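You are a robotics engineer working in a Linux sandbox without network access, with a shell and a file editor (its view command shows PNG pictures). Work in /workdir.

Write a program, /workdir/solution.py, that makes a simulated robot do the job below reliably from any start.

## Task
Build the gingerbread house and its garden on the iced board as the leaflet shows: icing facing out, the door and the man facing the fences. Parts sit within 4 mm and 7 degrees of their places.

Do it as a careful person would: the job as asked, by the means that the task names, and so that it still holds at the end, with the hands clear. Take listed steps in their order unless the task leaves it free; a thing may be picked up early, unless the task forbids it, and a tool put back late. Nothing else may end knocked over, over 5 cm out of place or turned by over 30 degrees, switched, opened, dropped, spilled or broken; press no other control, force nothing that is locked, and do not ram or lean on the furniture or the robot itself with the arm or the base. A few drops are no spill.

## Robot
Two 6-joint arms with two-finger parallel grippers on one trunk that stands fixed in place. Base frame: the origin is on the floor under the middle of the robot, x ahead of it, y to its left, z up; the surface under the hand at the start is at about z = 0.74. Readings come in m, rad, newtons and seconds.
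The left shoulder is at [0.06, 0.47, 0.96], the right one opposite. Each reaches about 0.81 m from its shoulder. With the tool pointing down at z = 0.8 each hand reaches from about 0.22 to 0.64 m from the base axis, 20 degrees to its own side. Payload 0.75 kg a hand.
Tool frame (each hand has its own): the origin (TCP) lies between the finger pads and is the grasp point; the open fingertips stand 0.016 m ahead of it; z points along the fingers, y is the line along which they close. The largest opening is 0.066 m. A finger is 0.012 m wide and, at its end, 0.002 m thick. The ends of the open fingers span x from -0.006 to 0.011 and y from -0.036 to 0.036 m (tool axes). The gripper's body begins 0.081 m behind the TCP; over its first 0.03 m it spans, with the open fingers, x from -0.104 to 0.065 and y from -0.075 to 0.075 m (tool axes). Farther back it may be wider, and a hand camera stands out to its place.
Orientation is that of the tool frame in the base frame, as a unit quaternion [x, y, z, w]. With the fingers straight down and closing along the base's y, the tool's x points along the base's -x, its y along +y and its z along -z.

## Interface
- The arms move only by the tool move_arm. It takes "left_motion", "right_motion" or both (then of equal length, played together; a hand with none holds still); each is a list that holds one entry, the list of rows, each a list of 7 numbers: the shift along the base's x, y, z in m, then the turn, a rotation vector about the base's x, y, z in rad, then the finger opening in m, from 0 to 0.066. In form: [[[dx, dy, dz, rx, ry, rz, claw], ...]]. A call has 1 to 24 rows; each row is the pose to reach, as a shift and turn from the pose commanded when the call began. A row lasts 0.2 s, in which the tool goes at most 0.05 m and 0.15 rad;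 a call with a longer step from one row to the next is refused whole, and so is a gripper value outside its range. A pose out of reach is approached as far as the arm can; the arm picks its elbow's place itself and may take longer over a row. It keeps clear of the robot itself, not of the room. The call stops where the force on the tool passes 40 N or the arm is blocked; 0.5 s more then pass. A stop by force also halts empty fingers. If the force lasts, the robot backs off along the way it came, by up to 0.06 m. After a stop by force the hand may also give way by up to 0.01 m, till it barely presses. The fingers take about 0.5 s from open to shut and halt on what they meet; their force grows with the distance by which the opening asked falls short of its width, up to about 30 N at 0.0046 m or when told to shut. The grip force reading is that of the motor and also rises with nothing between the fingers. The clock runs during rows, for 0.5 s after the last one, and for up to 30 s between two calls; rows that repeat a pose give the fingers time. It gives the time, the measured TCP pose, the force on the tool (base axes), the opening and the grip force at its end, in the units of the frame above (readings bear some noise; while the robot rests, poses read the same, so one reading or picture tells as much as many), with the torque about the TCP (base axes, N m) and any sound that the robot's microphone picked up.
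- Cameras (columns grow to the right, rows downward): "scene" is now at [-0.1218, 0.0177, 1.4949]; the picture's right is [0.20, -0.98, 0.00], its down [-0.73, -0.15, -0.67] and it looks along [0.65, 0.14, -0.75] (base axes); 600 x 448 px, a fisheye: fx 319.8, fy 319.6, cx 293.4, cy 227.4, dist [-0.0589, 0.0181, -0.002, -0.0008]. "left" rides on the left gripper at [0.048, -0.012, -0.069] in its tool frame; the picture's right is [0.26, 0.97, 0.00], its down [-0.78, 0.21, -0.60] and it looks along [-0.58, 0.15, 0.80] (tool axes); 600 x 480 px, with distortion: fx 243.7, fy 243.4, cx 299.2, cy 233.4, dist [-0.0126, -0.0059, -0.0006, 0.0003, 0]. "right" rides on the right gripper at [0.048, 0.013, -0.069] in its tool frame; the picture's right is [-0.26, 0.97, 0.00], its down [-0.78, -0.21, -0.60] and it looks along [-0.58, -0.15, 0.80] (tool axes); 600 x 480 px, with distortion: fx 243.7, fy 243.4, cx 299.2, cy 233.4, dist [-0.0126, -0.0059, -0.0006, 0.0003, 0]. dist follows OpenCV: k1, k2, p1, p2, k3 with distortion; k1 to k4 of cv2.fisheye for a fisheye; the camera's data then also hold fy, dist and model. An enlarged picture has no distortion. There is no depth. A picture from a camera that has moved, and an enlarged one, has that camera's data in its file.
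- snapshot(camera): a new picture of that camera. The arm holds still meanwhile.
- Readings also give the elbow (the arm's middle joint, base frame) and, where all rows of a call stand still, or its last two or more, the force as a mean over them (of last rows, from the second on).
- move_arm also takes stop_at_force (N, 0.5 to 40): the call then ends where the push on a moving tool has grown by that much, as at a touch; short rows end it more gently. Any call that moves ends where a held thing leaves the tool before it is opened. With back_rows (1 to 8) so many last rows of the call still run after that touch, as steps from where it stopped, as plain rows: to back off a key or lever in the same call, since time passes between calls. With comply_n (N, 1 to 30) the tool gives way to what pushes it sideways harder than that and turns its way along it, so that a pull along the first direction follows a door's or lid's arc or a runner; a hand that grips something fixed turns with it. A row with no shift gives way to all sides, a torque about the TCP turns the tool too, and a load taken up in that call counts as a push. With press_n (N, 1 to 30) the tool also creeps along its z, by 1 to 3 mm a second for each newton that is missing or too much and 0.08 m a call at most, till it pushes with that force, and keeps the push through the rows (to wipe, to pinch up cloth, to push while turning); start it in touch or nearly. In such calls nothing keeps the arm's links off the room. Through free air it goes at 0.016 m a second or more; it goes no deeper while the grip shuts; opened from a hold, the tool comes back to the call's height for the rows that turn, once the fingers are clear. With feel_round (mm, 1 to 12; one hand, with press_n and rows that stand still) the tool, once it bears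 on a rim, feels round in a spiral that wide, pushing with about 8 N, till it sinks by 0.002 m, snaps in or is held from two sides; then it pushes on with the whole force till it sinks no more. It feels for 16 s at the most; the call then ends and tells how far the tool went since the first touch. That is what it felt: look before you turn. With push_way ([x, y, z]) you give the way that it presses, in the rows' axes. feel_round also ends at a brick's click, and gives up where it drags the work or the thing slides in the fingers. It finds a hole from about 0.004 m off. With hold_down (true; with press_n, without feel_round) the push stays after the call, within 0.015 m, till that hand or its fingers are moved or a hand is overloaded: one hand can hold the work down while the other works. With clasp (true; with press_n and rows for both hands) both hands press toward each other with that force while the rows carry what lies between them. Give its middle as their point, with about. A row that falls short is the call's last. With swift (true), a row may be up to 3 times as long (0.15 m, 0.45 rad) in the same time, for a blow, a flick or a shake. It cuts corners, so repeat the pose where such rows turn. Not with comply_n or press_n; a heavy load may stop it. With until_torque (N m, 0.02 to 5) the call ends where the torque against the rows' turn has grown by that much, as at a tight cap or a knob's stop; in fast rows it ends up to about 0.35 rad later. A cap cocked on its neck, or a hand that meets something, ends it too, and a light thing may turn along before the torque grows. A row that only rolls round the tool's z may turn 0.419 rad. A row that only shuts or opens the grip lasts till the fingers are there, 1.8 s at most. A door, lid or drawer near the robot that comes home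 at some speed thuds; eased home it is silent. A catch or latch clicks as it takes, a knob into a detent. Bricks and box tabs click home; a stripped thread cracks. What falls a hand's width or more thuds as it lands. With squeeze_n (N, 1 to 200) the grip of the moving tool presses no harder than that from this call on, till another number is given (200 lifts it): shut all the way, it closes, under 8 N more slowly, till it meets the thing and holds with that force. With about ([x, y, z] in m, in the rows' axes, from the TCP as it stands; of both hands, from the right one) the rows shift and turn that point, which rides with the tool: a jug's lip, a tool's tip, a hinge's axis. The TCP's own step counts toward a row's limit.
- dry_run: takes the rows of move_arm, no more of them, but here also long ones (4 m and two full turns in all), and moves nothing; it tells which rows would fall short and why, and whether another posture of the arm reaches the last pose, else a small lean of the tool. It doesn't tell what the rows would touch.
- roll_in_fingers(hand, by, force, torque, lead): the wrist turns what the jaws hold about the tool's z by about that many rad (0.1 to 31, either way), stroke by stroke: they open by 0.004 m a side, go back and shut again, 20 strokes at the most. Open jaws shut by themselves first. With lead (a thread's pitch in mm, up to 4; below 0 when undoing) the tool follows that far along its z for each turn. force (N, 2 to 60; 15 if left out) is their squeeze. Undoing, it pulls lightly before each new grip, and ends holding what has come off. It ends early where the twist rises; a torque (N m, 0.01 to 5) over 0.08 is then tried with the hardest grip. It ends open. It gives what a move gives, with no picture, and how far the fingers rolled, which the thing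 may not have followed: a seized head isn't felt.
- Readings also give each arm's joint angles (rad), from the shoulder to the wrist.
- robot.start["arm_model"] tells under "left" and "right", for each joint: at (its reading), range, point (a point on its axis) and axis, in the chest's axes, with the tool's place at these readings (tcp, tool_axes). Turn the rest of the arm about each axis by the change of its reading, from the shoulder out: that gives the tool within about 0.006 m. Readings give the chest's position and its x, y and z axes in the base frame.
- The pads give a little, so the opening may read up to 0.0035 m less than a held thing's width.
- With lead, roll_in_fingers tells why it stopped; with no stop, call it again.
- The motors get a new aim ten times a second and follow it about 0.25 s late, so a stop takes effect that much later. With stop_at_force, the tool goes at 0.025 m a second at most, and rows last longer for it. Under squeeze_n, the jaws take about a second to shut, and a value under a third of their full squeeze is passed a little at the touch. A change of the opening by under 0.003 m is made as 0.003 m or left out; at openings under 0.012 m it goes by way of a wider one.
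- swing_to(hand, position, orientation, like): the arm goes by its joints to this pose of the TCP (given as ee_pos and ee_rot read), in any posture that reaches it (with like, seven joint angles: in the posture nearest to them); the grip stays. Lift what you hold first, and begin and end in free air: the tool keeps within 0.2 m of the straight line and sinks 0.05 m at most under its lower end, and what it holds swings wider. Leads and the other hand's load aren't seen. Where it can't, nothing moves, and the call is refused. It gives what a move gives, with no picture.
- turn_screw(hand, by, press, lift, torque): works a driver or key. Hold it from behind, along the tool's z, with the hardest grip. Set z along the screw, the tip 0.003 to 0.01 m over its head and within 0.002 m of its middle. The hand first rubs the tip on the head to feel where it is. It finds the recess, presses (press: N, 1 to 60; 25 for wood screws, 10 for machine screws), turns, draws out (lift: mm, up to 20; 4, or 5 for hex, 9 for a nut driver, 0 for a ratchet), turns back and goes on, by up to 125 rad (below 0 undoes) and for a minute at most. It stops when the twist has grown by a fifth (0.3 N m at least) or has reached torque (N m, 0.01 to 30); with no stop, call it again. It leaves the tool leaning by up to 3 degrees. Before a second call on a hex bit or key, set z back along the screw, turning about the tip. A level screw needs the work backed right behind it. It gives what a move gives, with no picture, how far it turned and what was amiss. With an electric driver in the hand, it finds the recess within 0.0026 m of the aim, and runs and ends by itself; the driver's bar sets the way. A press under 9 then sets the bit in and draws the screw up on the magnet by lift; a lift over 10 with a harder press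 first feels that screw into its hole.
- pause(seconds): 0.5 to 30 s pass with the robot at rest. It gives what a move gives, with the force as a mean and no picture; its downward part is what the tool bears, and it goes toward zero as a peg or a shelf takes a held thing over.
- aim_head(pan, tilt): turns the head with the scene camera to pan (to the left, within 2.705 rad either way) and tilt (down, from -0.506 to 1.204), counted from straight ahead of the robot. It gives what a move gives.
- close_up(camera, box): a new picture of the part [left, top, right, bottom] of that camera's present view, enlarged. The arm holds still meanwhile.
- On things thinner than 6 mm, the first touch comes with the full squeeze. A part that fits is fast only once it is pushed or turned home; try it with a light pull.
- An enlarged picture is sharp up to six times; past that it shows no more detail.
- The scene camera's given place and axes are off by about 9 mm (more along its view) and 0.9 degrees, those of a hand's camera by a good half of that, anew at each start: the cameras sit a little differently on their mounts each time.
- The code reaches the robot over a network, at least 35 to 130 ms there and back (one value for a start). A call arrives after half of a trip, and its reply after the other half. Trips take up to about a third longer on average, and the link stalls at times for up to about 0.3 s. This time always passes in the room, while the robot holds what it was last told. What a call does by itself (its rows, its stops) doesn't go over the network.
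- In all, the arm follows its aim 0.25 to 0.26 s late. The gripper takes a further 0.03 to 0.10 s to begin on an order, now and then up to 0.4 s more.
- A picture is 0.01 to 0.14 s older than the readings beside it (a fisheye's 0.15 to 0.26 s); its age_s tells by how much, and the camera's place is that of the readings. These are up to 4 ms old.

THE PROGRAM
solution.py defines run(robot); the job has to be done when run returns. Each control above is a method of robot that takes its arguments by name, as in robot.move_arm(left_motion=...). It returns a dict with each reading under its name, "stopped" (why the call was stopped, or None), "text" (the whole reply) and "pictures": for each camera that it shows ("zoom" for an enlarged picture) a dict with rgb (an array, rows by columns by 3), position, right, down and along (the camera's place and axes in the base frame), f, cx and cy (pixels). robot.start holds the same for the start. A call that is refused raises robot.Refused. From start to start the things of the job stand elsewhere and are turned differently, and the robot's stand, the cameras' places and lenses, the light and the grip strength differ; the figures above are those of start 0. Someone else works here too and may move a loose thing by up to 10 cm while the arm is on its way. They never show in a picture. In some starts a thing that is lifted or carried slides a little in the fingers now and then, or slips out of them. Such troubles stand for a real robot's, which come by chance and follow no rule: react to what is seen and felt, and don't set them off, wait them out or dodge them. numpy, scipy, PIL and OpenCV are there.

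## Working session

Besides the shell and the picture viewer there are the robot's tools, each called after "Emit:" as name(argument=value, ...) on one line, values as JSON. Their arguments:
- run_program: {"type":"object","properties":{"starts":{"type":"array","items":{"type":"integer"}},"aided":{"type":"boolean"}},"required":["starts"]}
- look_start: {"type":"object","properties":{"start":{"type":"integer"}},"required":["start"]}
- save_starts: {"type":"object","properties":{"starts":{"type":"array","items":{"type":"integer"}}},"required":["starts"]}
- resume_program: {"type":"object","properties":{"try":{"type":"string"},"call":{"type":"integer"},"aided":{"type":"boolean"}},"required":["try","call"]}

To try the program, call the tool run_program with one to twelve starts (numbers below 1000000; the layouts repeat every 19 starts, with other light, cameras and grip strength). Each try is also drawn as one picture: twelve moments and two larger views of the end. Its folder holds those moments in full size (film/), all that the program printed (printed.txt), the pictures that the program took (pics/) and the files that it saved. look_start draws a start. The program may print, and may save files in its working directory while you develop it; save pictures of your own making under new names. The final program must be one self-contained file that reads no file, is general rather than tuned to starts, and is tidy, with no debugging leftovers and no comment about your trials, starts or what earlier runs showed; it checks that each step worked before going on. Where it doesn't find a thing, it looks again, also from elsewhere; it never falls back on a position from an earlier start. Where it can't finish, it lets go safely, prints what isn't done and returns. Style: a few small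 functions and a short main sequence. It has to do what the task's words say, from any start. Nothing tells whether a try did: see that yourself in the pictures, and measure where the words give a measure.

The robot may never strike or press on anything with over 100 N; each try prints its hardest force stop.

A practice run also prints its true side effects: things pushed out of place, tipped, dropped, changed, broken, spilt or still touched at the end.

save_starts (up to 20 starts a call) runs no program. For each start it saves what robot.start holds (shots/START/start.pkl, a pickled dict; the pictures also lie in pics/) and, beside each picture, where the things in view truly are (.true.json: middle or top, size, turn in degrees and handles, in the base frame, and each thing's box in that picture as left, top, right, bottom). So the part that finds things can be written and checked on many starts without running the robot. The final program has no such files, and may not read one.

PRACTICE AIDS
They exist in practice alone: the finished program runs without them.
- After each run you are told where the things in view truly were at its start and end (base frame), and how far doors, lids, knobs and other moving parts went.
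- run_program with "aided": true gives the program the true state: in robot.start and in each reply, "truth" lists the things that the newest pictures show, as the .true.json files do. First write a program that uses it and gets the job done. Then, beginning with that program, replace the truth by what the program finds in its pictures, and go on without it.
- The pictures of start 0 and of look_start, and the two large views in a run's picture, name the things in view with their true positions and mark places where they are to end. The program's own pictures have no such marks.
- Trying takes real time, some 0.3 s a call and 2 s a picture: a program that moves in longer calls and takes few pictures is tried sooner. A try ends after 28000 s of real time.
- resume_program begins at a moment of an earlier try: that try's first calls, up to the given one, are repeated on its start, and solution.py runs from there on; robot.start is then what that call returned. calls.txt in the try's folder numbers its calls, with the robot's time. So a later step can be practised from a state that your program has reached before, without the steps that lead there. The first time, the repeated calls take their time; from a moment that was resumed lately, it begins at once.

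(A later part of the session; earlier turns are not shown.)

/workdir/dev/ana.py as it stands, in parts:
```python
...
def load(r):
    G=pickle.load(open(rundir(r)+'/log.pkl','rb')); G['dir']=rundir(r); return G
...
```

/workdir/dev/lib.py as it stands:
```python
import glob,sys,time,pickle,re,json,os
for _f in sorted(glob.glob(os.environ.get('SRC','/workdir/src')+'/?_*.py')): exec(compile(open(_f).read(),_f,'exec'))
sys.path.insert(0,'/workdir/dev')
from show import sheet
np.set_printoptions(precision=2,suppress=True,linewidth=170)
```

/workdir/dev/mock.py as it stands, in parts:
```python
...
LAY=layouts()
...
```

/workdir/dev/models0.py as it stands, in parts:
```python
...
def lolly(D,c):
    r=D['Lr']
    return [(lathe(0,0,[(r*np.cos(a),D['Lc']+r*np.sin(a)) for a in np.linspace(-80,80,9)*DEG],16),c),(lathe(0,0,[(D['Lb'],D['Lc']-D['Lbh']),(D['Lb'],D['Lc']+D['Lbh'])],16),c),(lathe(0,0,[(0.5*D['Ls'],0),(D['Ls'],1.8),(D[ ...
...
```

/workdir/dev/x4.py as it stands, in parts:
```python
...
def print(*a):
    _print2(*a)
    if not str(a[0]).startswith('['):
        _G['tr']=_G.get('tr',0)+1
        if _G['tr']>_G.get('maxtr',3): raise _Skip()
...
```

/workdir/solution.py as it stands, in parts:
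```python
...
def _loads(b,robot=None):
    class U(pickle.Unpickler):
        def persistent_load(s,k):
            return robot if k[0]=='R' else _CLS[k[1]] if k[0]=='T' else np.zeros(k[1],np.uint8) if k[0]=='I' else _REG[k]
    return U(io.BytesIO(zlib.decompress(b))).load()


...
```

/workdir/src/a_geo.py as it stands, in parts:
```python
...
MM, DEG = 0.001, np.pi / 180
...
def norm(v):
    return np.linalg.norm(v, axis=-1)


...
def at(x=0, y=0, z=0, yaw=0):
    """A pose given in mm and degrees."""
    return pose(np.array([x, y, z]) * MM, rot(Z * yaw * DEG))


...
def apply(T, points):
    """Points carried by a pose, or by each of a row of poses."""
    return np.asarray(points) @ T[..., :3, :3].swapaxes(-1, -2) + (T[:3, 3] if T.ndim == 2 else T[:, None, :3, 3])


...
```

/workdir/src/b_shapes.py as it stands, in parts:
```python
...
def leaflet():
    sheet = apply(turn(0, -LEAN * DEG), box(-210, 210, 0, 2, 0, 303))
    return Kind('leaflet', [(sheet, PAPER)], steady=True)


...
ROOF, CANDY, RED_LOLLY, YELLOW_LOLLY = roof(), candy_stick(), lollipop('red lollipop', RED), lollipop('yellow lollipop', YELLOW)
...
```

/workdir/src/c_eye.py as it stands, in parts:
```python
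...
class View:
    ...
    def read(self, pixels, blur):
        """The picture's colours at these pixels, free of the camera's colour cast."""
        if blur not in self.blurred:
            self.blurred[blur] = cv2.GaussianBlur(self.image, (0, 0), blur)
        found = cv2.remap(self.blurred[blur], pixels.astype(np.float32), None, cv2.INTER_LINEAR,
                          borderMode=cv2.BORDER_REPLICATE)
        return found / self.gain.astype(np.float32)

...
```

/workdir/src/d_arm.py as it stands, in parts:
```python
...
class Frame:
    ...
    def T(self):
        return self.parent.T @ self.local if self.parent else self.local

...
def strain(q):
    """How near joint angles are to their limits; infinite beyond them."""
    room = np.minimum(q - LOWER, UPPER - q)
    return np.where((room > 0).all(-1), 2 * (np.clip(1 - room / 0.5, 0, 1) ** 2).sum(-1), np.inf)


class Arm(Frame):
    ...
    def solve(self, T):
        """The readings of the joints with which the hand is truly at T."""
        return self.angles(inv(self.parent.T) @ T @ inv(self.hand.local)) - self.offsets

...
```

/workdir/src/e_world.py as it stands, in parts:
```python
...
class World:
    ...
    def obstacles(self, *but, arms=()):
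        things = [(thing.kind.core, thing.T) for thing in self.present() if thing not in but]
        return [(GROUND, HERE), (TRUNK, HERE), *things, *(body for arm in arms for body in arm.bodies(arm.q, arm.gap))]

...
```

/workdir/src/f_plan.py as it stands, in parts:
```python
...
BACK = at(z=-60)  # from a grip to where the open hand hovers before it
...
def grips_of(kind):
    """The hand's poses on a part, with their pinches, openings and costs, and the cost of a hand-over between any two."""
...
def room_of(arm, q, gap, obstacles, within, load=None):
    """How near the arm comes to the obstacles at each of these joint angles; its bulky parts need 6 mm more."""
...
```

View /workdir/pics/m.png

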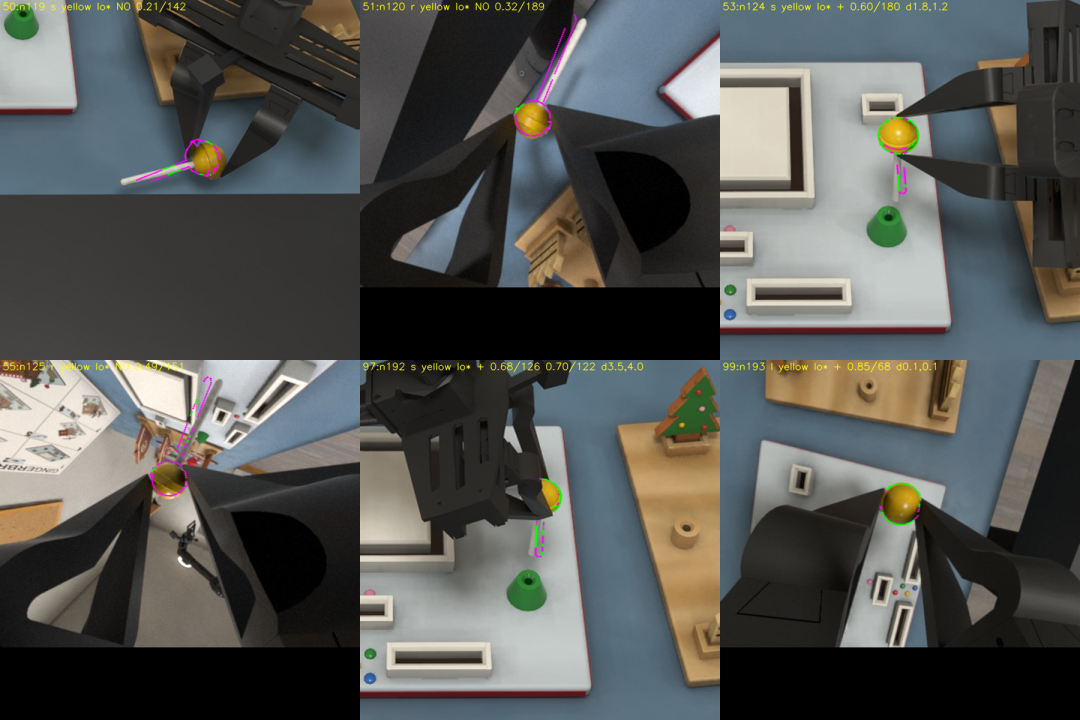

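```bash
cd /workdir && cat > dev/t26.py <<'E'
__name__="x"; exec(open("/workdir/dev/ana.py").read())
for r,n in ('11:33',80),('11:49',80):
    G=load(r); ck=max(k for k in G['cks'] if k<=n); w=_loads(G['cks'][ck][1]); t=w.loose[2]; arm=w.arms[1]
    print(r,'head',apply(t.T,[0,0,.0634])*1000,'tip',t.T[:3,3]*1000,'offsets',arm.offsets/DEG,'leaflet',w.leaflet.T[:3,3]*1000)
    g=grips_of(t.kind); H=(t.T@t.kind.turns[:,None]@g.poses).reshape(-1,4,4); gaps=np.tile(g.gaps,24); q=arm.solve(H)
    reach=np.isfinite(q).all(1); print(' reach',reach.sum(),'limits',np.isfinite(strain(q)).sum())
    i=np.flatnonzero(reach); rooms=np.array([room_of(arm,q[k,None],gaps[k],w.obstacles(t),0.01)[0] for k in i])/MM
    for k,room in sorted(zip(i,rooms),key=lambda x:-x[1])[:7]:
        print('  room %.1f'%room,g.pinches[k%len(g.gaps)].point[2],g.pinches[k%len(g.gaps)].width,'z',H[k,:3,2],'x',H[k,:3,0],'q',q[k],'up',arm.solve(at(z=42)@H[k])[[2,4]],'back',arm.solve(H[k]@BACK)[[2,4]])
E
timeout 300 python dev/t26.py; python - <<'E'
import pickle
s=pickle.load(open('/workdir/shots/0/start.pkl','rb')); print([(j['range']) for j in s['arm_model']['right']['joints']] if 'joints' in s['arm_model']['right'] else s['arm_model']['right'].keys())
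E
```

```text
11:33 head [ 747.85 -334.48  751.86] tip [ 810.46 -340.19  743.68] offsets [-0.22 -0.06 -0.25  2.28 -0.    2.04] leaflet [ 691.87 -103.48  740.98]
 reach 666 limits 160
  room 0.4 63.4 23 z [ 0.68  0.44 -0.59] x [-0.54 -0.24 -0.81] q [ 0.09  1.1   1.05  1.26  0.4  -1.53] up [1.08 0.42] back [1.36 0.42]
  room 0.4 63.4 23 z [ 0.68  0.44 -0.59] x [-0.54 -0.24 -0.81] q [ 0.09  1.1   1.05  1.26  0.4  -1.53] up [1.08 0.42] back [1.36 0.42]
  room -0.1 63.4 23 z [ 0.52  0.36 -0.78] x [0.7  0.34 0.63] q [0.11 1.17 0.78 0.49 0.65 2.39] up [0.8 0.7] back [1.1  0.59]
  room -0.1 63.4 23 z [ 0.52  0.36 -0.78] x [0.7  0.34 0.63] q [0.11 1.17 0.78 0.49 0.65 2.39] up [0.8 0.7] back [1.1  0.59]
  room -0.7 63.4 24 z [ 0.78 -0.2  -0.59] x [-0.62 -0.17 -0.77] q [ 0.33  1.13  0.98 -1.27  0.49  1.2 ] up [1.02 0.51] back [1.3  0.51]
  room -0.7 63.4 24 z [ 0.78 -0.2  -0.59] x [-0.62 -0.17 -0.77] q [ 0.33  1.13  0.98 -1.27  0.49  1.2 ] up [1.02 0.51] back [1.3  0.51]
  room -0.7 63.4 24 z [ 0.8   0.06 -0.59] x [-0.58  0.28 -0.76] q [ 0.24  1.06  1.14 -1.54  0.14  1.88] up [1.18 0.15] back [1.47 0.18]
11:49 head [ 660.05 -115.37  752.45] tip [675.45 -54.72 742.26] offsets [-0.01 -0.16  0.17  0.72 -0.89 -0.52] leaflet [687.42  30.51 740.96]
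 reach 752 limits 136
  room 1.1 63.4 23 z [ 0.31  0.38 -0.87] x [-0.72 -0.5  -0.48] q [ 0.48  1.35  0.32  0.22  1.02 -0.24] up [0.33 1.08] back [0.8  0.87]
  room 1.1 63.4 23 z [ 0.31  0.38 -0.87] x [-0.72 -0.5  -0.48] q [ 0.48  1.35  0.32  0.22  1.02 -0.24] up [0.33 1.08] back [0.8  0.87]
  room -0.7 63.4 23 z [ 0.55  0.15 -0.82] x [-0.54 -0.69 -0.49] q [ 0.59  1.18  0.71 -0.31  0.7  -0.04] up [0.73 0.76] back [1.04 0.63]
  room -0.7 63.4 23 z [ 0.55  0.15 -0.82] x [-0.54 -0.69 -0.49] q [ 0.59  1.18  0.71 -0.31  0.7  -0.04] up [0.73 0.76] back [1.04 0.63]
  room -0.9 38 4.4 z [ 0.51  0.25 -0.82] x [ 0.01 -0.96 -0.29] q [ 0.58  1.27  0.52 -0.11  0.76 -0.86] up [0.55 0.81] back [0.95 0.62]
  room -0.9 38 4.4 z [ 0.51  0.25 -0.82] x [ 0.01 -0.96 -0.29] q [ 0.58  1.27  0.52 -0.11  0.76 -0.86] up [0.55 0.81] back [0.95 0.62]
  room -1.0 38 4.4 z [ 0.7  -0.03 -0.72] x [-0.06 -1.   -0.03] q [ 0.7   1.4   0.36 -0.67  0.9  -0.49] up [0.44 0.92] back [0.88 0.78]
dict_keys(['at', 'range', 'point', 'axis', 'slides', 'tcp', 'tool_axes'])
```

```bash
cd /workdir && cat > dev/t27.py <<'E'
__name__="x"; exec(open("/workdir/dev/ana.py").read()); exec(open('/workdir/dev/mock.py').read().split("class R:")[0].split('\n',1)[1])
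try: P=pickle.load(open('/workdir/dev/lolly.pkl','rb'))
except Exception: P={}
for d in sorted(glob.glob('/workdir/runs/*/log.pkl')):
    k=int(d.split('start')[1].split('/')[0])%19
    try: G=pickle.load(open(d,'rb'))
    except Exception: continue
    for name,c,yaw,tilt in LAY[k]:
        if 'lollipop' in name:
            for m in G.get('meas',()):
                if m['name']==name and m['r'] and not m.get('held') and norm(apply(m['T'],RED_LOLLY.core.centre)-c)<0.02 and m['fits'][-1][0]>0.7:
                    P[k,name]=np.degrees(np.arctan2(m['T'][1,2],m['T'][0,2]))
for k in range(19): print(k,[(round(P[k,n]),round((P[k,n]-yaw+180)%360-180)) if (k,n) in P else None for n,c,yaw,t in LAY[k] if 'lollipop' in n],end='; ')
pickle.dump(P,open('/workdir/dev/lolly.pkl','wb'))
for r in '11:43','11:46','11:33','11:31','11:49':
    G=load(r); print(r,sorted({round(c[3][s+'_finger_gap']*1000,1) for c in G['calls'] if 'time' in c[3] for s in('left','right') if c[3][s+'_gripper_force']>5}))
E
timeout 300 python dev/t27.py
```

```text
Traceback (most recent call last):
  File "/workdir/dev/t27.py", line 10, in <module>
    for m in G.get('meas',()):
             ^^^^^
AttributeError: 'list' object has no attribute 'get'
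```

```bash
cd /workdir; wc -l src/*.py; cat src/a_geo.py src/b_shapes.py
```

```text
  230 src/a_geo.py
  275 src/b_shapes.py
  289 src/c_eye.py
  223 src/d_arm.py
  194 src/e_world.py
  203 src/f_plan.py
  393 src/g_skills.py
 1807 total
"""Builds the gingerbread house and its garden.

Models of the parts are matched to the pictures. A Kalman filter turns the matches into the poses of the parts
and the errors of the arms and cameras. For each part a planner then picks grips, with a hand-over or a stop on
the way where one arm can't do it all, and each step is checked before the next is planned.
"""
import functools
import itertools
from collections import namedtuple

import cv2
import numpy as np
from scipy.sparse.csgraph import dijkstra
from scipy.spatial import ConvexHull
from scipy.spatial.distance import cdist
from scipy.spatial.transform import Rotation

MM, DEG = 0.001, np.pi / 180
X, Y, Z = np.eye(3)
HERE = np.eye(4)
TABLE = 0.74


class Trouble(Exception):
    """A step didn't go as planned."""


# ---------------------------------------------------------------- poses (4 x 4) and twists (shift, turn)

def norm(v):
    return np.linalg.norm(v, axis=-1)


def unit(v):
    return np.asarray(v, float) / np.maximum(norm(v), 1e-12)[..., None]


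def rot(v):
    return cv2.Rodrigues(np.asarray(v, float))[0]


def rotvec(R):
    return Rotation.from_matrix(R).as_rotvec()


def pose(p=(0, 0, 0), R=np.eye(3)):
    T = np.eye(4)
    T[:3, :3], T[:3, 3] = R, p
    return T


def at(x=0, y=0, z=0, yaw=0):
    """A pose given in mm and degrees."""
    return pose(np.array([x, y, z]) * MM, rot(Z * yaw * DEG))


def turn(axis, angles):
    """The poses that are turned by these angles about the axis 0, 1 or 2."""
    T = np.tile(HERE, (*np.shape(angles), 1, 1))
    i, j = (axis + 1) % 3, (axis + 2) % 3
    T[..., i, i] = T[..., j, j] = np.cos(angles)
    T[..., j, i], T[..., i, j] = np.sin(angles), -np.sin(angles)
    return T


def inv(T):
    return np.linalg.inv(T)


def apply(T, points):
    """Points carried by a pose, or by each of a row of poses."""
    return np.asarray(points) @ T[..., :3, :3].swapaxes(-1, -2) + (T[:3, 3] if T.ndim == 2 else T[:, None, :3, 3])


def axes(z, y):
    """The axes with this z, and with y as near to this y as can be."""
    z = unit(z)
    y = unit(np.asarray(y) - z * np.dot(y, z))
    return np.column_stack([np.cross(y, z), y, z])


def nudge(twist):
    return pose(twist[:3], rot(twist[3:]))


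def twist_of(T):
    return np.r_[T[:3, 3], rotvec(T[:3, :3])]


def adjoint(T):
    """Carries a twist from the frame T into the frame that T is given in."""
    R = T[:3, :3]
    return np.block([[R, np.cross(T[:3, 3], R.T).T], [np.zeros((3, 3)), R]])


def spread(mm, degrees, T=HERE):
    """The covariance of a twist that has these standard deviations in the frame T."""
    root = adjoint(T) * np.r_[np.broadcast_to(mm, 3) * MM, np.broadcast_to(degrees, 3) * DEG]
    return root @ root.T


def step_between(A, B):
    """The shift and the turn, in the base's axes, that lead from one pose to another."""
    return np.r_[B[:3, 3] - A[:3, 3], rotvec(B[:3, :3] @ A[:3, :3].T)]


def blend(A, B, share):
    step = share * step_between(A, B)
    return pose(A[:3, 3] + step[:3], rot(step[3:]) @ A[:3, :3])


# ---------------------------------------------------------------- solids made of coloured convex pieces

class Solid:
    def __init__(self, pieces):
        """pieces: pairs of corner points in mm and a colour."""
        self.hulls, edges, corners = [], [], []
        for points, _ in pieces:
            hull = ConvexHull(np.asarray(points, float) * MM)
            base = sum(map(len, corners))
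            corners.append(hull.points)
            self.hulls.append(hull.equations[np.unique(hull.equations.round(6), axis=0, return_index=True)[1]])
            for i, k in itertools.product(range(len(hull.simplices)), range(3)):
                j = hull.neighbors[i, k]
                if i < j and hull.equations[i, :3] @ hull.equations[j, :3] < 0.9999:
                    edges.append((np.delete(hull.simplices[i], k) + base, hull.equations[[i, j]]))
        self.corners, self.planes = np.vstack(corners), np.vstack(self.hulls)
        self.counts = np.array([len(planes) for planes in self.hulls])
        self.colours = np.array([colour for _, colour in pieces], float)
        self.ends, self.faces = (np.array(v) for v in zip(*edges))
        self.low, self.high = (np.array([f(c, 0) for c in corners]) for f in (np.min, np.max))
        self.centre = (self.low.min(0) + self.high.max(0)) / 2
        self.radius = norm(self.corners - self.centre).max()

    def points(self):
        """Points strewn along the edges."""
        gap = max(4 * MM, self.radius / 14)
        points = np.vstack([np.linspace(a, b, int(norm(b - a) / gap) + 2) for a, b in self.corners[self.ends]])
        points = points[np.argsort(-norm(points - self.centre))]
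        return points[np.unique((points / (0.7 * gap)).round(), axis=0, return_index=True)[1]]

    def cast(self, eye, rays):
        """For rays from the eye: how far along them the solid is hit, and the normal and colour there."""
        depth, normal, colour = np.full(len(rays), np.inf), np.zeros(rays.shape), np.zeros(rays.shape)
        near = np.flatnonzero(norm(np.cross(rays, self.centre - eye)) < self.radius * norm(rays))
        enter, leave = 0, np.inf
        for k in range(3):
            a, b = (np.outer(1 / (rays[near, k] + 1e-12), v[:, k] - eye[k]) for v in (self.low, self.high))
            enter, leave = np.maximum(enter, np.minimum(a, b)), np.minimum(leave, np.maximum(a, b))
        ray, piece = np.nonzero(enter <= leave)
        if not len(ray):
            return depth, normal, colour
        ray, counts = near[ray], self.counts[piece]
        first = np.cumsum(counts) - counts
        index = np.repeat(np.cumsum(self.counts)[piece] - counts - first, counts) + np.arange(counts.sum())
        planes = self.planes[index]
        slope = np.einsum('ij,ij->i', planes[:, :3], np.repeat(rays[ray], counts, 0)) + 1e-12
        t = -(planes[:, :3] @ eye + planes[:, 3]) / slope
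        enter = np.maximum.reduceat(np.where(slope < 0, t, -np.inf), first)
        leave = np.minimum.reduceat(np.where(slope > 0, t, np.inf), first)
        face = np.maximum.reduceat(np.where(t == np.repeat(enter, counts), index, 0), first)
        hits = np.flatnonzero((enter < leave) & (enter > 0))
        hits = hits[np.argsort(-enter[hits])]
        depth[ray[hits]], normal[ray[hits]] = enter[hits], self.planes[face[hits], :3]
        colour[ray[hits]] = self.colours[piece[hits]]
        return depth, normal, colour

    def lines(self, eye):
        """The edges that can show from the eye: outlines of the pieces, and creases that face it."""
        facing = self.faces[:, :, :3] @ eye + self.faces[:, :, 3] > 0
        crease = np.einsum('ij,ij->i', self.faces[:, 0, :3], self.faces[:, 1, :3]) < 0.85
        return self.ends[(facing[:, 0] != facing[:, 1]) | (facing[:, 0] & crease)]

    def distance(self, points, within):
        """A lower bound of each point's distance from the solid, worked out up to `within`."""
        def inside(p, low, high):
            return np.flatnonzero(functools.reduce(np.logical_and, (
                np.abs(p[:, k] - (low[k] + high[k]) / 2) < (high[k] - low[k]) / 2 + within for k in range(3))))

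        result = np.full(len(points), float(within))
        near = inside(points, self.low.min(0), self.high.max(0))
        points = points[near]
        for planes, low, high in zip(self.hulls, self.low, self.high) if len(near) else ():
            close = inside(points, low, high)
            if len(close):
                boxed = norm(points[close] - points[close].clip(low, high))
                sided = (planes[:, :3] @ points[close].T + planes[:, 3:]).max(0)
                result[near[close]] = np.minimum(result[near[close]], np.where(boxed > 0, np.maximum(boxed, sided), sided))
        return result


def clearance(solid, poses, others, within, room=None):
    """How near a solid comes to the others (solid, pose) at each of its poses, or the lesser `room` known."""
    room = np.full(len(poses), float(within)) if room is None else room.copy()
    for other, T in others:
        local = inv(T) @ poses
        reach = solid.radius + within
        near = np.flatnonzero((other.distance(apply(local, [solid.centre])[:, 0], reach) < reach) & (room > 0))
        for batch in np.array_split(near, len(near) // 100 + 1) if len(near) else ():
            for a, b, between in (solid, other, local[batch]), (other, solid, inv(local[batch])):
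                gaps = b.distance(apply(between, a.points).reshape(-1, 3), within)
                room[batch] = np.minimum(room[batch], gaps.reshape(len(batch), -1).min(1))
    return room


def box(x0, x1, y0, y1, z0, z1):
    return np.array(list(itertools.product((x0, x1), (y0, y1), (z0, z1))), float)


def slab(outline, y0=-4, y1=4):
    """A convex outline (x, z), drawn out along y."""
    return np.array([(x, y, z) for x, z in outline for y in (y0, y1)], float)


def arc(x, y, r, start=0, end=360, n=16):
    return [(x + r * np.cos(a), y + r * np.sin(a)) for a in np.linspace(start, end, n + 1) * DEG]


def lathe(x, y, profile, n=20):
    """A convex profile (radius, z), turned about the upright through x, y."""
    return np.array([(*p, z) for r, z in profile for p in arc(x, y, r, n=n)[1:]])


def both_sides(outline):
    return [(side * x, z) for x, z in outline for side in (1, -1)]


def mirrored(points):
    return [np.asarray(points, float) * (side, 1, 1) for side in (1, -1)]


# ---------------------------------------------------------------- the kit (mm; x to the right, y to the back, z up)

WALL, CLOTH, PLATE, ICING = (170, 165, 155), (88, 113, 136), (200, 203, 205), (236, 228, 214)
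BISCUIT, WOOD, WAFER, COCOA = (178, 104, 55), (205, 165, 108), (200, 170, 100), (80, 45, 25)
RED, YELLOW, GREEN, BLUE = (180, 36, 42), (215, 168, 30), (45, 130, 48), (45, 95, 180)
PINK, PAPER, DARK, BLACK = (238, 175, 190), (205, 203, 197), (45, 32, 30), (42, 42, 42)
SPINS = turn(2, np.arange(0, 360, 15) * DEG)
LYING = turn(0, np.array([-90, 90]) * DEG)

# Where a part can be gripped: the point between the pads, the line along which they close, the width there,
# how far the fingertips reach past the point, and how much worse this grip is than the best.
Pinch = namedtuple('Pinch', 'point axis width depth cost')


class Kind:
    """body: its pieces; icing: pieces that only show; turns: the turns that leave it the same;
    rests: how it can lie; steady: it always stands level on the table."""

    def __init__(self, name, body, icing=(), pinches=(), turns=HERE[None], rests=LYING, steady=False):
        self.name, self.pinches, self.turns, self.steady = name, pinches, turns, steady
        self.core, self.look = Solid(body), Solid([*body, *icing])
        self.round = len(turns) >= len(SPINS)
        self.rests = [pose([*-apply(T, self.core.centre)[:2], -apply(T, self.core.corners)[:, 2].min()]) @ T
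                      for T in (HERE[None] if steady else rests)]


def socket(x, y, half_x, base, colour, floor, half_y=4, wall=5.5, height=12.4):
    """A slot: four walls that are chamfered inside at the top, and its floor."""
    profile = (0.5, 0), (0.5, height - 2.4), (3, height), (0.5 + wall, height), (0.5 + wall, 0)
    corners = (1, 1), (1, -1), (-1, -1), (-1, 1), (1, 1)
    walls = [[(x + i * (half_x + out), y + j * (half_y + out), base + z) for out, z in profile for i, j in pair]
             for pair in itertools.pairwise(corners)]
    bottom = box(x - half_x - 0.5, x + half_x + 0.5, y - half_y - 0.5, y + half_y + 0.5, base - 1, base + 0.5)
    return [(points, colour) for points in walls] + [(bottom, floor)]


def sweet(x, y, z, r, colour):
    return lathe(x, y, [(0.8 * r, z), (r, z + 0.2 * r), (0.75 * r, z + 0.42 * r), (0.3 * r, z + 0.56 * r)], 12), colour


def stud(x, z, r, colour):
    """A sweet on a part's front."""
    return sweet(x, z, 4.1, r, colour)[0][:, [0, 2, 1]] * (1, -1, 1), colour


def piping(path, r=1.3, colour=ICING):
    """A line of icing on a part's front."""
    section = (1, 0), (1, 0.5), (0.45, 1.1), (-0.45, 1.1), (-1, 0.5), (-1, 0)
    lines = [(a, b, unit(b - a)[::-1] * (r, -r)) for a, b in itertools.pairwise(np.array(path, float))]
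    return [([(p[0] + s * n[0], -4 - h * r, p[1] + s * n[1]) for p in (a, b) for s, h in section], colour)
            for a, b, n in lines]


def by_faces(middle, points):
    """Pinches across a flat part's faces; they are the better, the nearer they lie over its middle."""
    return [Pinch((side * x, 0, z), Y, 8, 7, 0.02 * x + 0.01 * abs(z - middle))
            for x, z in points for side in ((1, -1) if x else (1,))]


def by_edges(x, z, axis, width, cost):
    return [Pinch((x, 0, z), axis, width, depth, cost + extra) for depth, extra in ((7, 0), (2, 1))]


def iced_board():
    def bevelled(x, y0, y1, z0, z1, bevel):
        return np.vstack([box(-x, x, y0, y1, z0, z1 - bevel), box(bevel - x, x - bevel, y0 + bevel, y1 - bevel, z0, z1)])

    body = [(bevelled(149.8, -111.8, 111.8, 0, 11.8, 1.2), PLATE), (bevelled(46.5, -6.5, 76.5, 11.8, 26.6, 2.5), ICING)]
    body += socket(0, 35, 55, 12, ICING, DARK, 50, 7, 14.5) + socket(0, -58, 14, 12, ICING, DARK)
    for side in 1, -1:
        body += socket(side * 115, 60, 9, 12, ICING, DARK) + socket(side * 50, -94, 28, 12, ICING, DARK)
        body += [(lathe(side * 112, -40, [(13.6, 11.8), (7.9, 30.7)]), GREEN)]
    icing = [(s * ribbon + (0, 0, 5.2), RED) for s in (1, -1) for ribbon in (box(149.9, 150.7, -108, 108, -4, 4), box(-146, 146, 111.9, 112.7, -4, 4))]
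    icing += [sweet(x, y, 11.8, 4.1, colour) for x, y, colour in
              ((-6, -78, RED), (5, -86, GREEN), (-5, -95, YELLOW), (5, -104, BLUE), (4, -40, PINK))]
    return Kind('iced board', body, icing, steady=True)


def stand(name, half_x, half_y, slots, more=()):
    sockets = [piece for kind, x, y in slots for piece in socket(x, y, half_width(kind), 10, WOOD, (110, 80, 50))]
    return Kind(name, [(box(-half_x, half_x, -half_y, half_y, 0, 10), WOOD), *sockets, *more], steady=True)


def half_width(kind):
    """Half the width of a flat part's foot."""
    return kind.core.corners[kind.core.corners[:, 2] < MM, 0].max() / MM


def gable(name, icing):
    down, out = unit([1, -1]), unit([1, 1])
    foot = np.array([0, APEX]) + PEG * down
    peg = slab([foot + s * w * down + h * out for w, h in ((6.4, -1), (6.4, 8), (4.8, 11.7)) for s in (1, -1)])
    body = [slab([*both_sides([(55, 0), (55, APEX - 55)]), (0, APEX)]), *mirrored(peg)]
    border = piping([(-50.3, 18.2), (-50.3, 64.4), (0, 113.7), (50.3, 64.4), (50.3, 18.2)])
    pinches = by_faces(75, [(0, 104), (0, 78), (26, 78), (42, 54), (42, 28), (0, 12), (30, 12)])
    pinches += [pinch for s in (1, -1) for pinch in by_edges(s * (foot[0] + 3.5), foot[1] + 3.5, unit([s, 0, -1]), 13, 7)]
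    return Kind(name, [(points, BISCUIT) for points in body], border + icing, pinches)


def door_gable():
    icing = [(slab([(15.2, 17.6), *arc(0, 48.5, 15.2, 0, 180, 8), (-15.2, 17.6)], -4.6, -3.9), RED)]
    icing += piping([(16.2, 18.2), *arc(0, 48.5, 16.2, 0, 180, 8), (-16.2, 18.2)]) + piping(arc(0, 86.8, 8, n=10), 1.8, GREEN)
    icing += [stud(x, 29 + 14.1 * k, 3.9, colour) for x in (33, -33) for k, colour in enumerate((YELLOW, GREEN, PINK))]
    return gable('door gable', icing)


def window_gable():
    icing = piping(arc(0, 58.6, 18)) + piping([(-18, 58.6), (18, 58.6)], 1.1) + piping([(0, 40.6), (0, 76.6)], 1.1)
    return gable('window gable', icing + [stud(0, 58.6, 3.6, YELLOW)] + [stud(x, 27, 3.9, BLUE) for x in (-30, -10, 10, 30)])


def side_wall():
    icing = [(box(x - 11, x + 11, -4.3, -3.9, 23, 47), YELLOW) for x in (-19, 19)]
    for x, k in itertools.product((-19, 19), (-1, 0, 1)):
        icing += piping([(x - 11, 35 + 12 * k), (x + 11, 35 + 12 * k)], 1) + piping([(x + 11 * k, 23), (x + 11 * k, 47)], 1)
    pinches = by_faces(45, [(0, 50), (0, 34), (10, 56), (21, 56), (31, 55), (31, 28), (0, 12)]) + by_edges(0, 31.5, Z, 63, 5)
    return Kind('side wall', [(box(-41, 41, -4, 4, 0, 63), BISCUIT)], icing, pinches)


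def tree():
    tiers = [(23.9, 18), (11.2, 40.3)], [(18.6, 40.3), (7.5, 60.7)], [(12.7, 60.7), (0.8, 85)]
    body = [(slab(both_sides(outline)), BISCUIT) for outline in ([(9, 0), (9, 18)], *tiers)]
    icing = [(slab(both_sides([(max(x - 1.1, 0.1), min(z, 83)) for x, z in tier]), -4.4, 4.4), GREEN) for tier in tiers]
    icing += [stud(x, z, 2.3, colour) for x, z, colour in ((-1, 65, RED), (5, 46, PINK), (-7, 29, YELLOW), (11, 24, RED))]
    return Kind('tree', body, icing, by_faces(48, [(0, 64), (0, 47), (0, 28), (10, 25), (0, 10)]) + by_edges(0, 9, X, 18, 3))


def man():
    outlines = (both_sides([(14, 0), (14, 8.5), (11, 35)]), arc(0, 58.3, 10.7)[1:],
                both_sides([(21.8, 35), (23, 44.7), (11, 46.8), (4, 48.8)]))
    icing = [stud(0, 24.8 + 8.1 * k, 2.5, colour) for k, colour in enumerate((RED, GREEN, RED))]
    icing += [stud(x, 60.6, 1.6, ICING) for x in (-4, 4)] + piping(arc(0, 57.3, 5.5, 205, 335, 3), 1)
    pinches = by_faces(45, [(0, 58), (0, 41), (14, 40), (0, 16)])
    pinches += by_edges(0, 58.3, X, 21, 0.8) + by_edges(0, 41, X, 46, 1.2) + by_edges(0, 24, X, 24, 2)
    return Kind('man', [(slab(outline), BISCUIT) for outline in outlines], icing, pinches)


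def fence():
    body = [box(-28, 28, -4, 4, 0, 30.2), *(slab([(x - 7, 30.2), (x + 7, 30.2), (x, 42)]) for x in (-21, -7, 7, 21))]
    icing = [(box(-26.4, 26.4, -4.2, 4.2, z - 1.9, z + 1.9), COCOA) for z in (19.4, 28.7)]
    pinches = by_faces(25, [(0, 25), (7, 27), (19, 26), (0, 10)]) + by_edges(0, 21, X, 56, 2)
    return Kind('fence', [(points, WAFER) for points in body], icing, pinches, SPINS[::12])


def roof():
    plate = mirrored(box(7.8, 47.5, -66, 66, 0, 8)) + [box(-7.8, 7.8, *y, 0, 8) for y in ((-66, -51), (-41, 41), (51, 66))]
    body = [(points, BISCUIT) for points in plate] + [(lathe(0, 0, [(10.9, 8), (10.9, 25.5), (9, 27.5)]), PINK)]
    icing = [sweet(s * 31, s * (2.5 - k) * 20.6, 8, 3.5, (YELLOW, GREEN, RED)[k % 3]) for s in (1, -1) for k in range(6)]
    pinches = [Pinch((0, 0, 20), T[:3, 0], 22, 7, 0) for T in SPINS[:12]]
    pinches += [Pinch((x, y, 4), Z, 8, 6, 4) for x, y in ((36, 0), (24, 57), (-24, 57))]
    rests = [HERE, *(turn(1, np.array([150, 210]) * DEG)), *(turn(0, np.array([160]) * DEG))]
    return Kind('roof', body, icing, pinches, SPINS[::12], rests)


def lollipop(name, colour):
    head = lathe(0, 0, [(r, 63.4 + z) for r, z in arc(0, 0, 11.4, -80, 80, 8)], 16)
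    body = [(head, colour), (lathe(0, 0, [(12.3, 61.2), (12.3, 65.6)], 16), colour),
            (lathe(0, 0, [(1.1, 0), (2.2, 1.8), (2.2, 63)], 12), ICING)]
    pinches = [Pinch((0, 0, 63.4), X, 24, 6, 0), Pinch((0, 0, 38), X, 4.4, 4, 2.5), Pinch((0, 0, 22), X, 4.4, 4, 3)]
    pinches += [Pinch((0, 0, 63.4), unit([1, 0, slant]), 23, 6, 1.5) for slant in (0.7, -0.7)]
    return Kind(name, body, (), pinches, SPINS, turn(0, np.array([81, 91, 102, 118, 139]) * DEG))


def candy_stick():
    pinches = [Pinch((0, 0, z), X, 13, 3.5, 0.03 * z) for z in (0, 22, 45)]
    body = [(lathe(0, 0, [(6.5, -63), (6.5, 63)]), (215, 208, 200))]
    return Kind('candy stick', body, (), pinches, np.vstack([SPINS, SPINS @ turn(0, np.pi)]), LYING[:1])


def candy_rest():
    blocks = [p for y in (-45, 45) for p in mirrored(slab([(0, 0), (16, 0), (16, 13), (6.6, 13), (0, 10)], y - 4, y + 4))]
    return Kind('candy rest', [(points, WOOD) for points in (box(-16, 16, -51.4, 51.4, 0, 4), *blocks)], steady=True)


def leaflet():
    sheet = apply(turn(0, -LEAN * DEG), box(-210, 210, 0, 2, 0, 303))
    return Kind('leaflet', [(sheet, PAPER)], steady=True)


APEX, PEG, LEAN = 120.8, 48, 29
DOOR, WINDOW, SIDE, TREE, MAN, FENCE = door_gable(), window_gable(), side_wall(), tree(), man(), fence()
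ROOF, CANDY, RED_LOLLY, YELLOW_LOLLY = roof(), candy_stick(), lollipop('red lollipop', RED), lollipop('yellow lollipop', YELLOW)
WALL_SLOTS = (SIDE, 0, -105), (SIDE, 0, -35), (DOOR, 0, 35), (WINDOW, 0, 105)
TRIM_SLOTS = (FENCE, -42, -85), (FENCE, 42, -85), (MAN, 0, 0), (TREE, -42, 85), (TREE, 42, 85)
HOLDERS = [(lathe(x, 0, [(8.9, 10), (8.9, 26.4)]), WOOD) for x in (-64, 64)]
BOARD, LEAFLET = iced_board(), leaflet()

# The things that hold parts at first, with their parts.
STANDS = {
    stand('wall stand', 66, 125, WALL_SLOTS): [(kind, at(x, y, 10.5)) for kind, x, y in WALL_SLOTS],
    stand('trimmings stand', 88, 110, TRIM_SLOTS, HOLDERS): [(kind, at(x, y, 10.5)) for kind, x, y in TRIM_SLOTS],
    candy_rest(): [(CANDY, at(z=18.5) @ LYING[0])],
}
LOOSE = ROOF, ROOF, RED_LOLLY, YELLOW_LOLLY

# A part's place on the board, and the way into it: the poses through which it comes, from the one in which it is
# let go back to the first. lean is how it is held there, and cost what that costs.
Place = namedtuple('Place', 'kind local way lean cost', defaults=(HERE, 0))


def straight(kind, local, depth, way=Z):
    """A place that a part enters by a straight way, `depth` mm of it in touch."""
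    return Place(kind, local, np.array([at(*way * height) @ local for height in (0, depth + 3, depth + 28)]))


def slot(kind, x, y, yaw=0):
    return straight(kind, at(x, y, 12.5, yaw), 14)


def between_gables(side):
    """A wall comes in from the side, askew. Its leading end is brought against one gable; then the other end fits."""
    local = at(side * 51, 35, 12.5, side * 90)
    return Place(SIDE, local, local @ [HERE, at(z=18), at(2.5, 0, 34), at(2.5, -8, 35, 8), at(-4, -8, 35, 8), at(-4, -25, 43, 8)])


def on_pegs(side):
    local = at(0, 35, 12.5 + APEX) @ turn(1, side * 45 * DEG) @ at(side * PEG)
    return straight(ROOF, local, 12, local[:3, 2])


def in_gumdrop(kind, side):
    return straight(kind, at(side * 112, -40, 13), 18)


def leanings(place):
    """The ways to fill a place. A wall that the hand can't reach upright is set into its groove leaning outward
    or inward; the opened fingers then push it upright, and it slides home."""
    yield place
    for angle in {SIDE: (6, 11, 16), DOOR: (4, -4), WINDOW: (4, -4)}.get(place.kind, ()):
        rise, tilt = 0.62 * abs(angle), turn(0, angle * DEG)
        way = np.array([place.way[0] @ at(z=rise), *place.way[1:]]) @ tilt
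        yield place._replace(way=way, lean=at(z=56 + rise) @ tilt @ at(z=-56), cost=1 + abs(angle) / 6)


STEPS = [
    [slot(WINDOW, 0, 81, 180), slot(DOOR, 0, -11)],
    [between_gables(-1), between_gables(1)],
    [on_pegs(1), on_pegs(-1)],
    [straight(CANDY, at(0, 35, 12.5 + APEX + 8) @ LYING[0], 6)],
    [slot(TREE, -115, 60), slot(TREE, 115, 60), in_gumdrop(RED_LOLLY, -1), in_gumdrop(YELLOW_LOLLY, 1)],
    [slot(MAN, 0, -58), slot(FENCE, -50, -94), slot(FENCE, 50, -94)],
]
YARD = straight(ROOF, at(0, -81, 24.4, 90), 5)  # a roof can lie on the empty front sockets


# ---------------------------------------------------------------- the robot's shape (mm)

TIP = 16.4


def finger_middle(z):
    """The tool's x of the fingers' middle line at the tool's z."""
    return 3.6 + 0.104 * (z - TIP)


@functools.cache
def fingers(gap, sections=2):
    stations = (TIP, 4.8, -0.6, 2.6), (-33.5, 19.3, 5.2, 25.4), (-48, 23.5, 6.2, 27), (-60, 24, 7.9, 27)
    rings = [[(finger_middle(z) + s * half, gap / 2 + y, z) for y in faces for s in (1, -1)] for z, half, *faces in stations]
    return Solid([(np.vstack(part) * (1, side, 1), BLACK) for part in (rings[:2], rings[1:])[:sections] for side in (1, -1)])


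def palm(side):
    pieces = (box(-22, 22, -76, 76, -104, -75), box(-20, 20, -45, 45, -76, -60), box(-40, 24, -45, 45, -140, -104),
              box(-118, -40, -24, 24, -142, -93), box(-38, 38, -42, 42, -215, -140))
    camera = box(20, 66, -12 * side - 10, -12 * side + 10, -104, -72)
    return Solid([(points, BLACK) for points in pieces]), Solid([(camera, BLACK)])


FOREARM = Solid([(box(-38, 38, -44, 44, -30, 310), BLACK)])
UPPER_ARM = Solid([(np.vstack([box(-40, 40, -50, 50, 0, 300), box(40, 95, -50, 50, 260, 335)]), BLACK)])
TRUNK = Solid([(points, BLACK) for points in (box(-200, 180, -620, 620, 700, 835), box(-200, 195, -620, 620, 700, 800),
                                              *(lathe(60, y, [(100, 835), (65, 1000)], 8) for y in (-470, 470)))])
```

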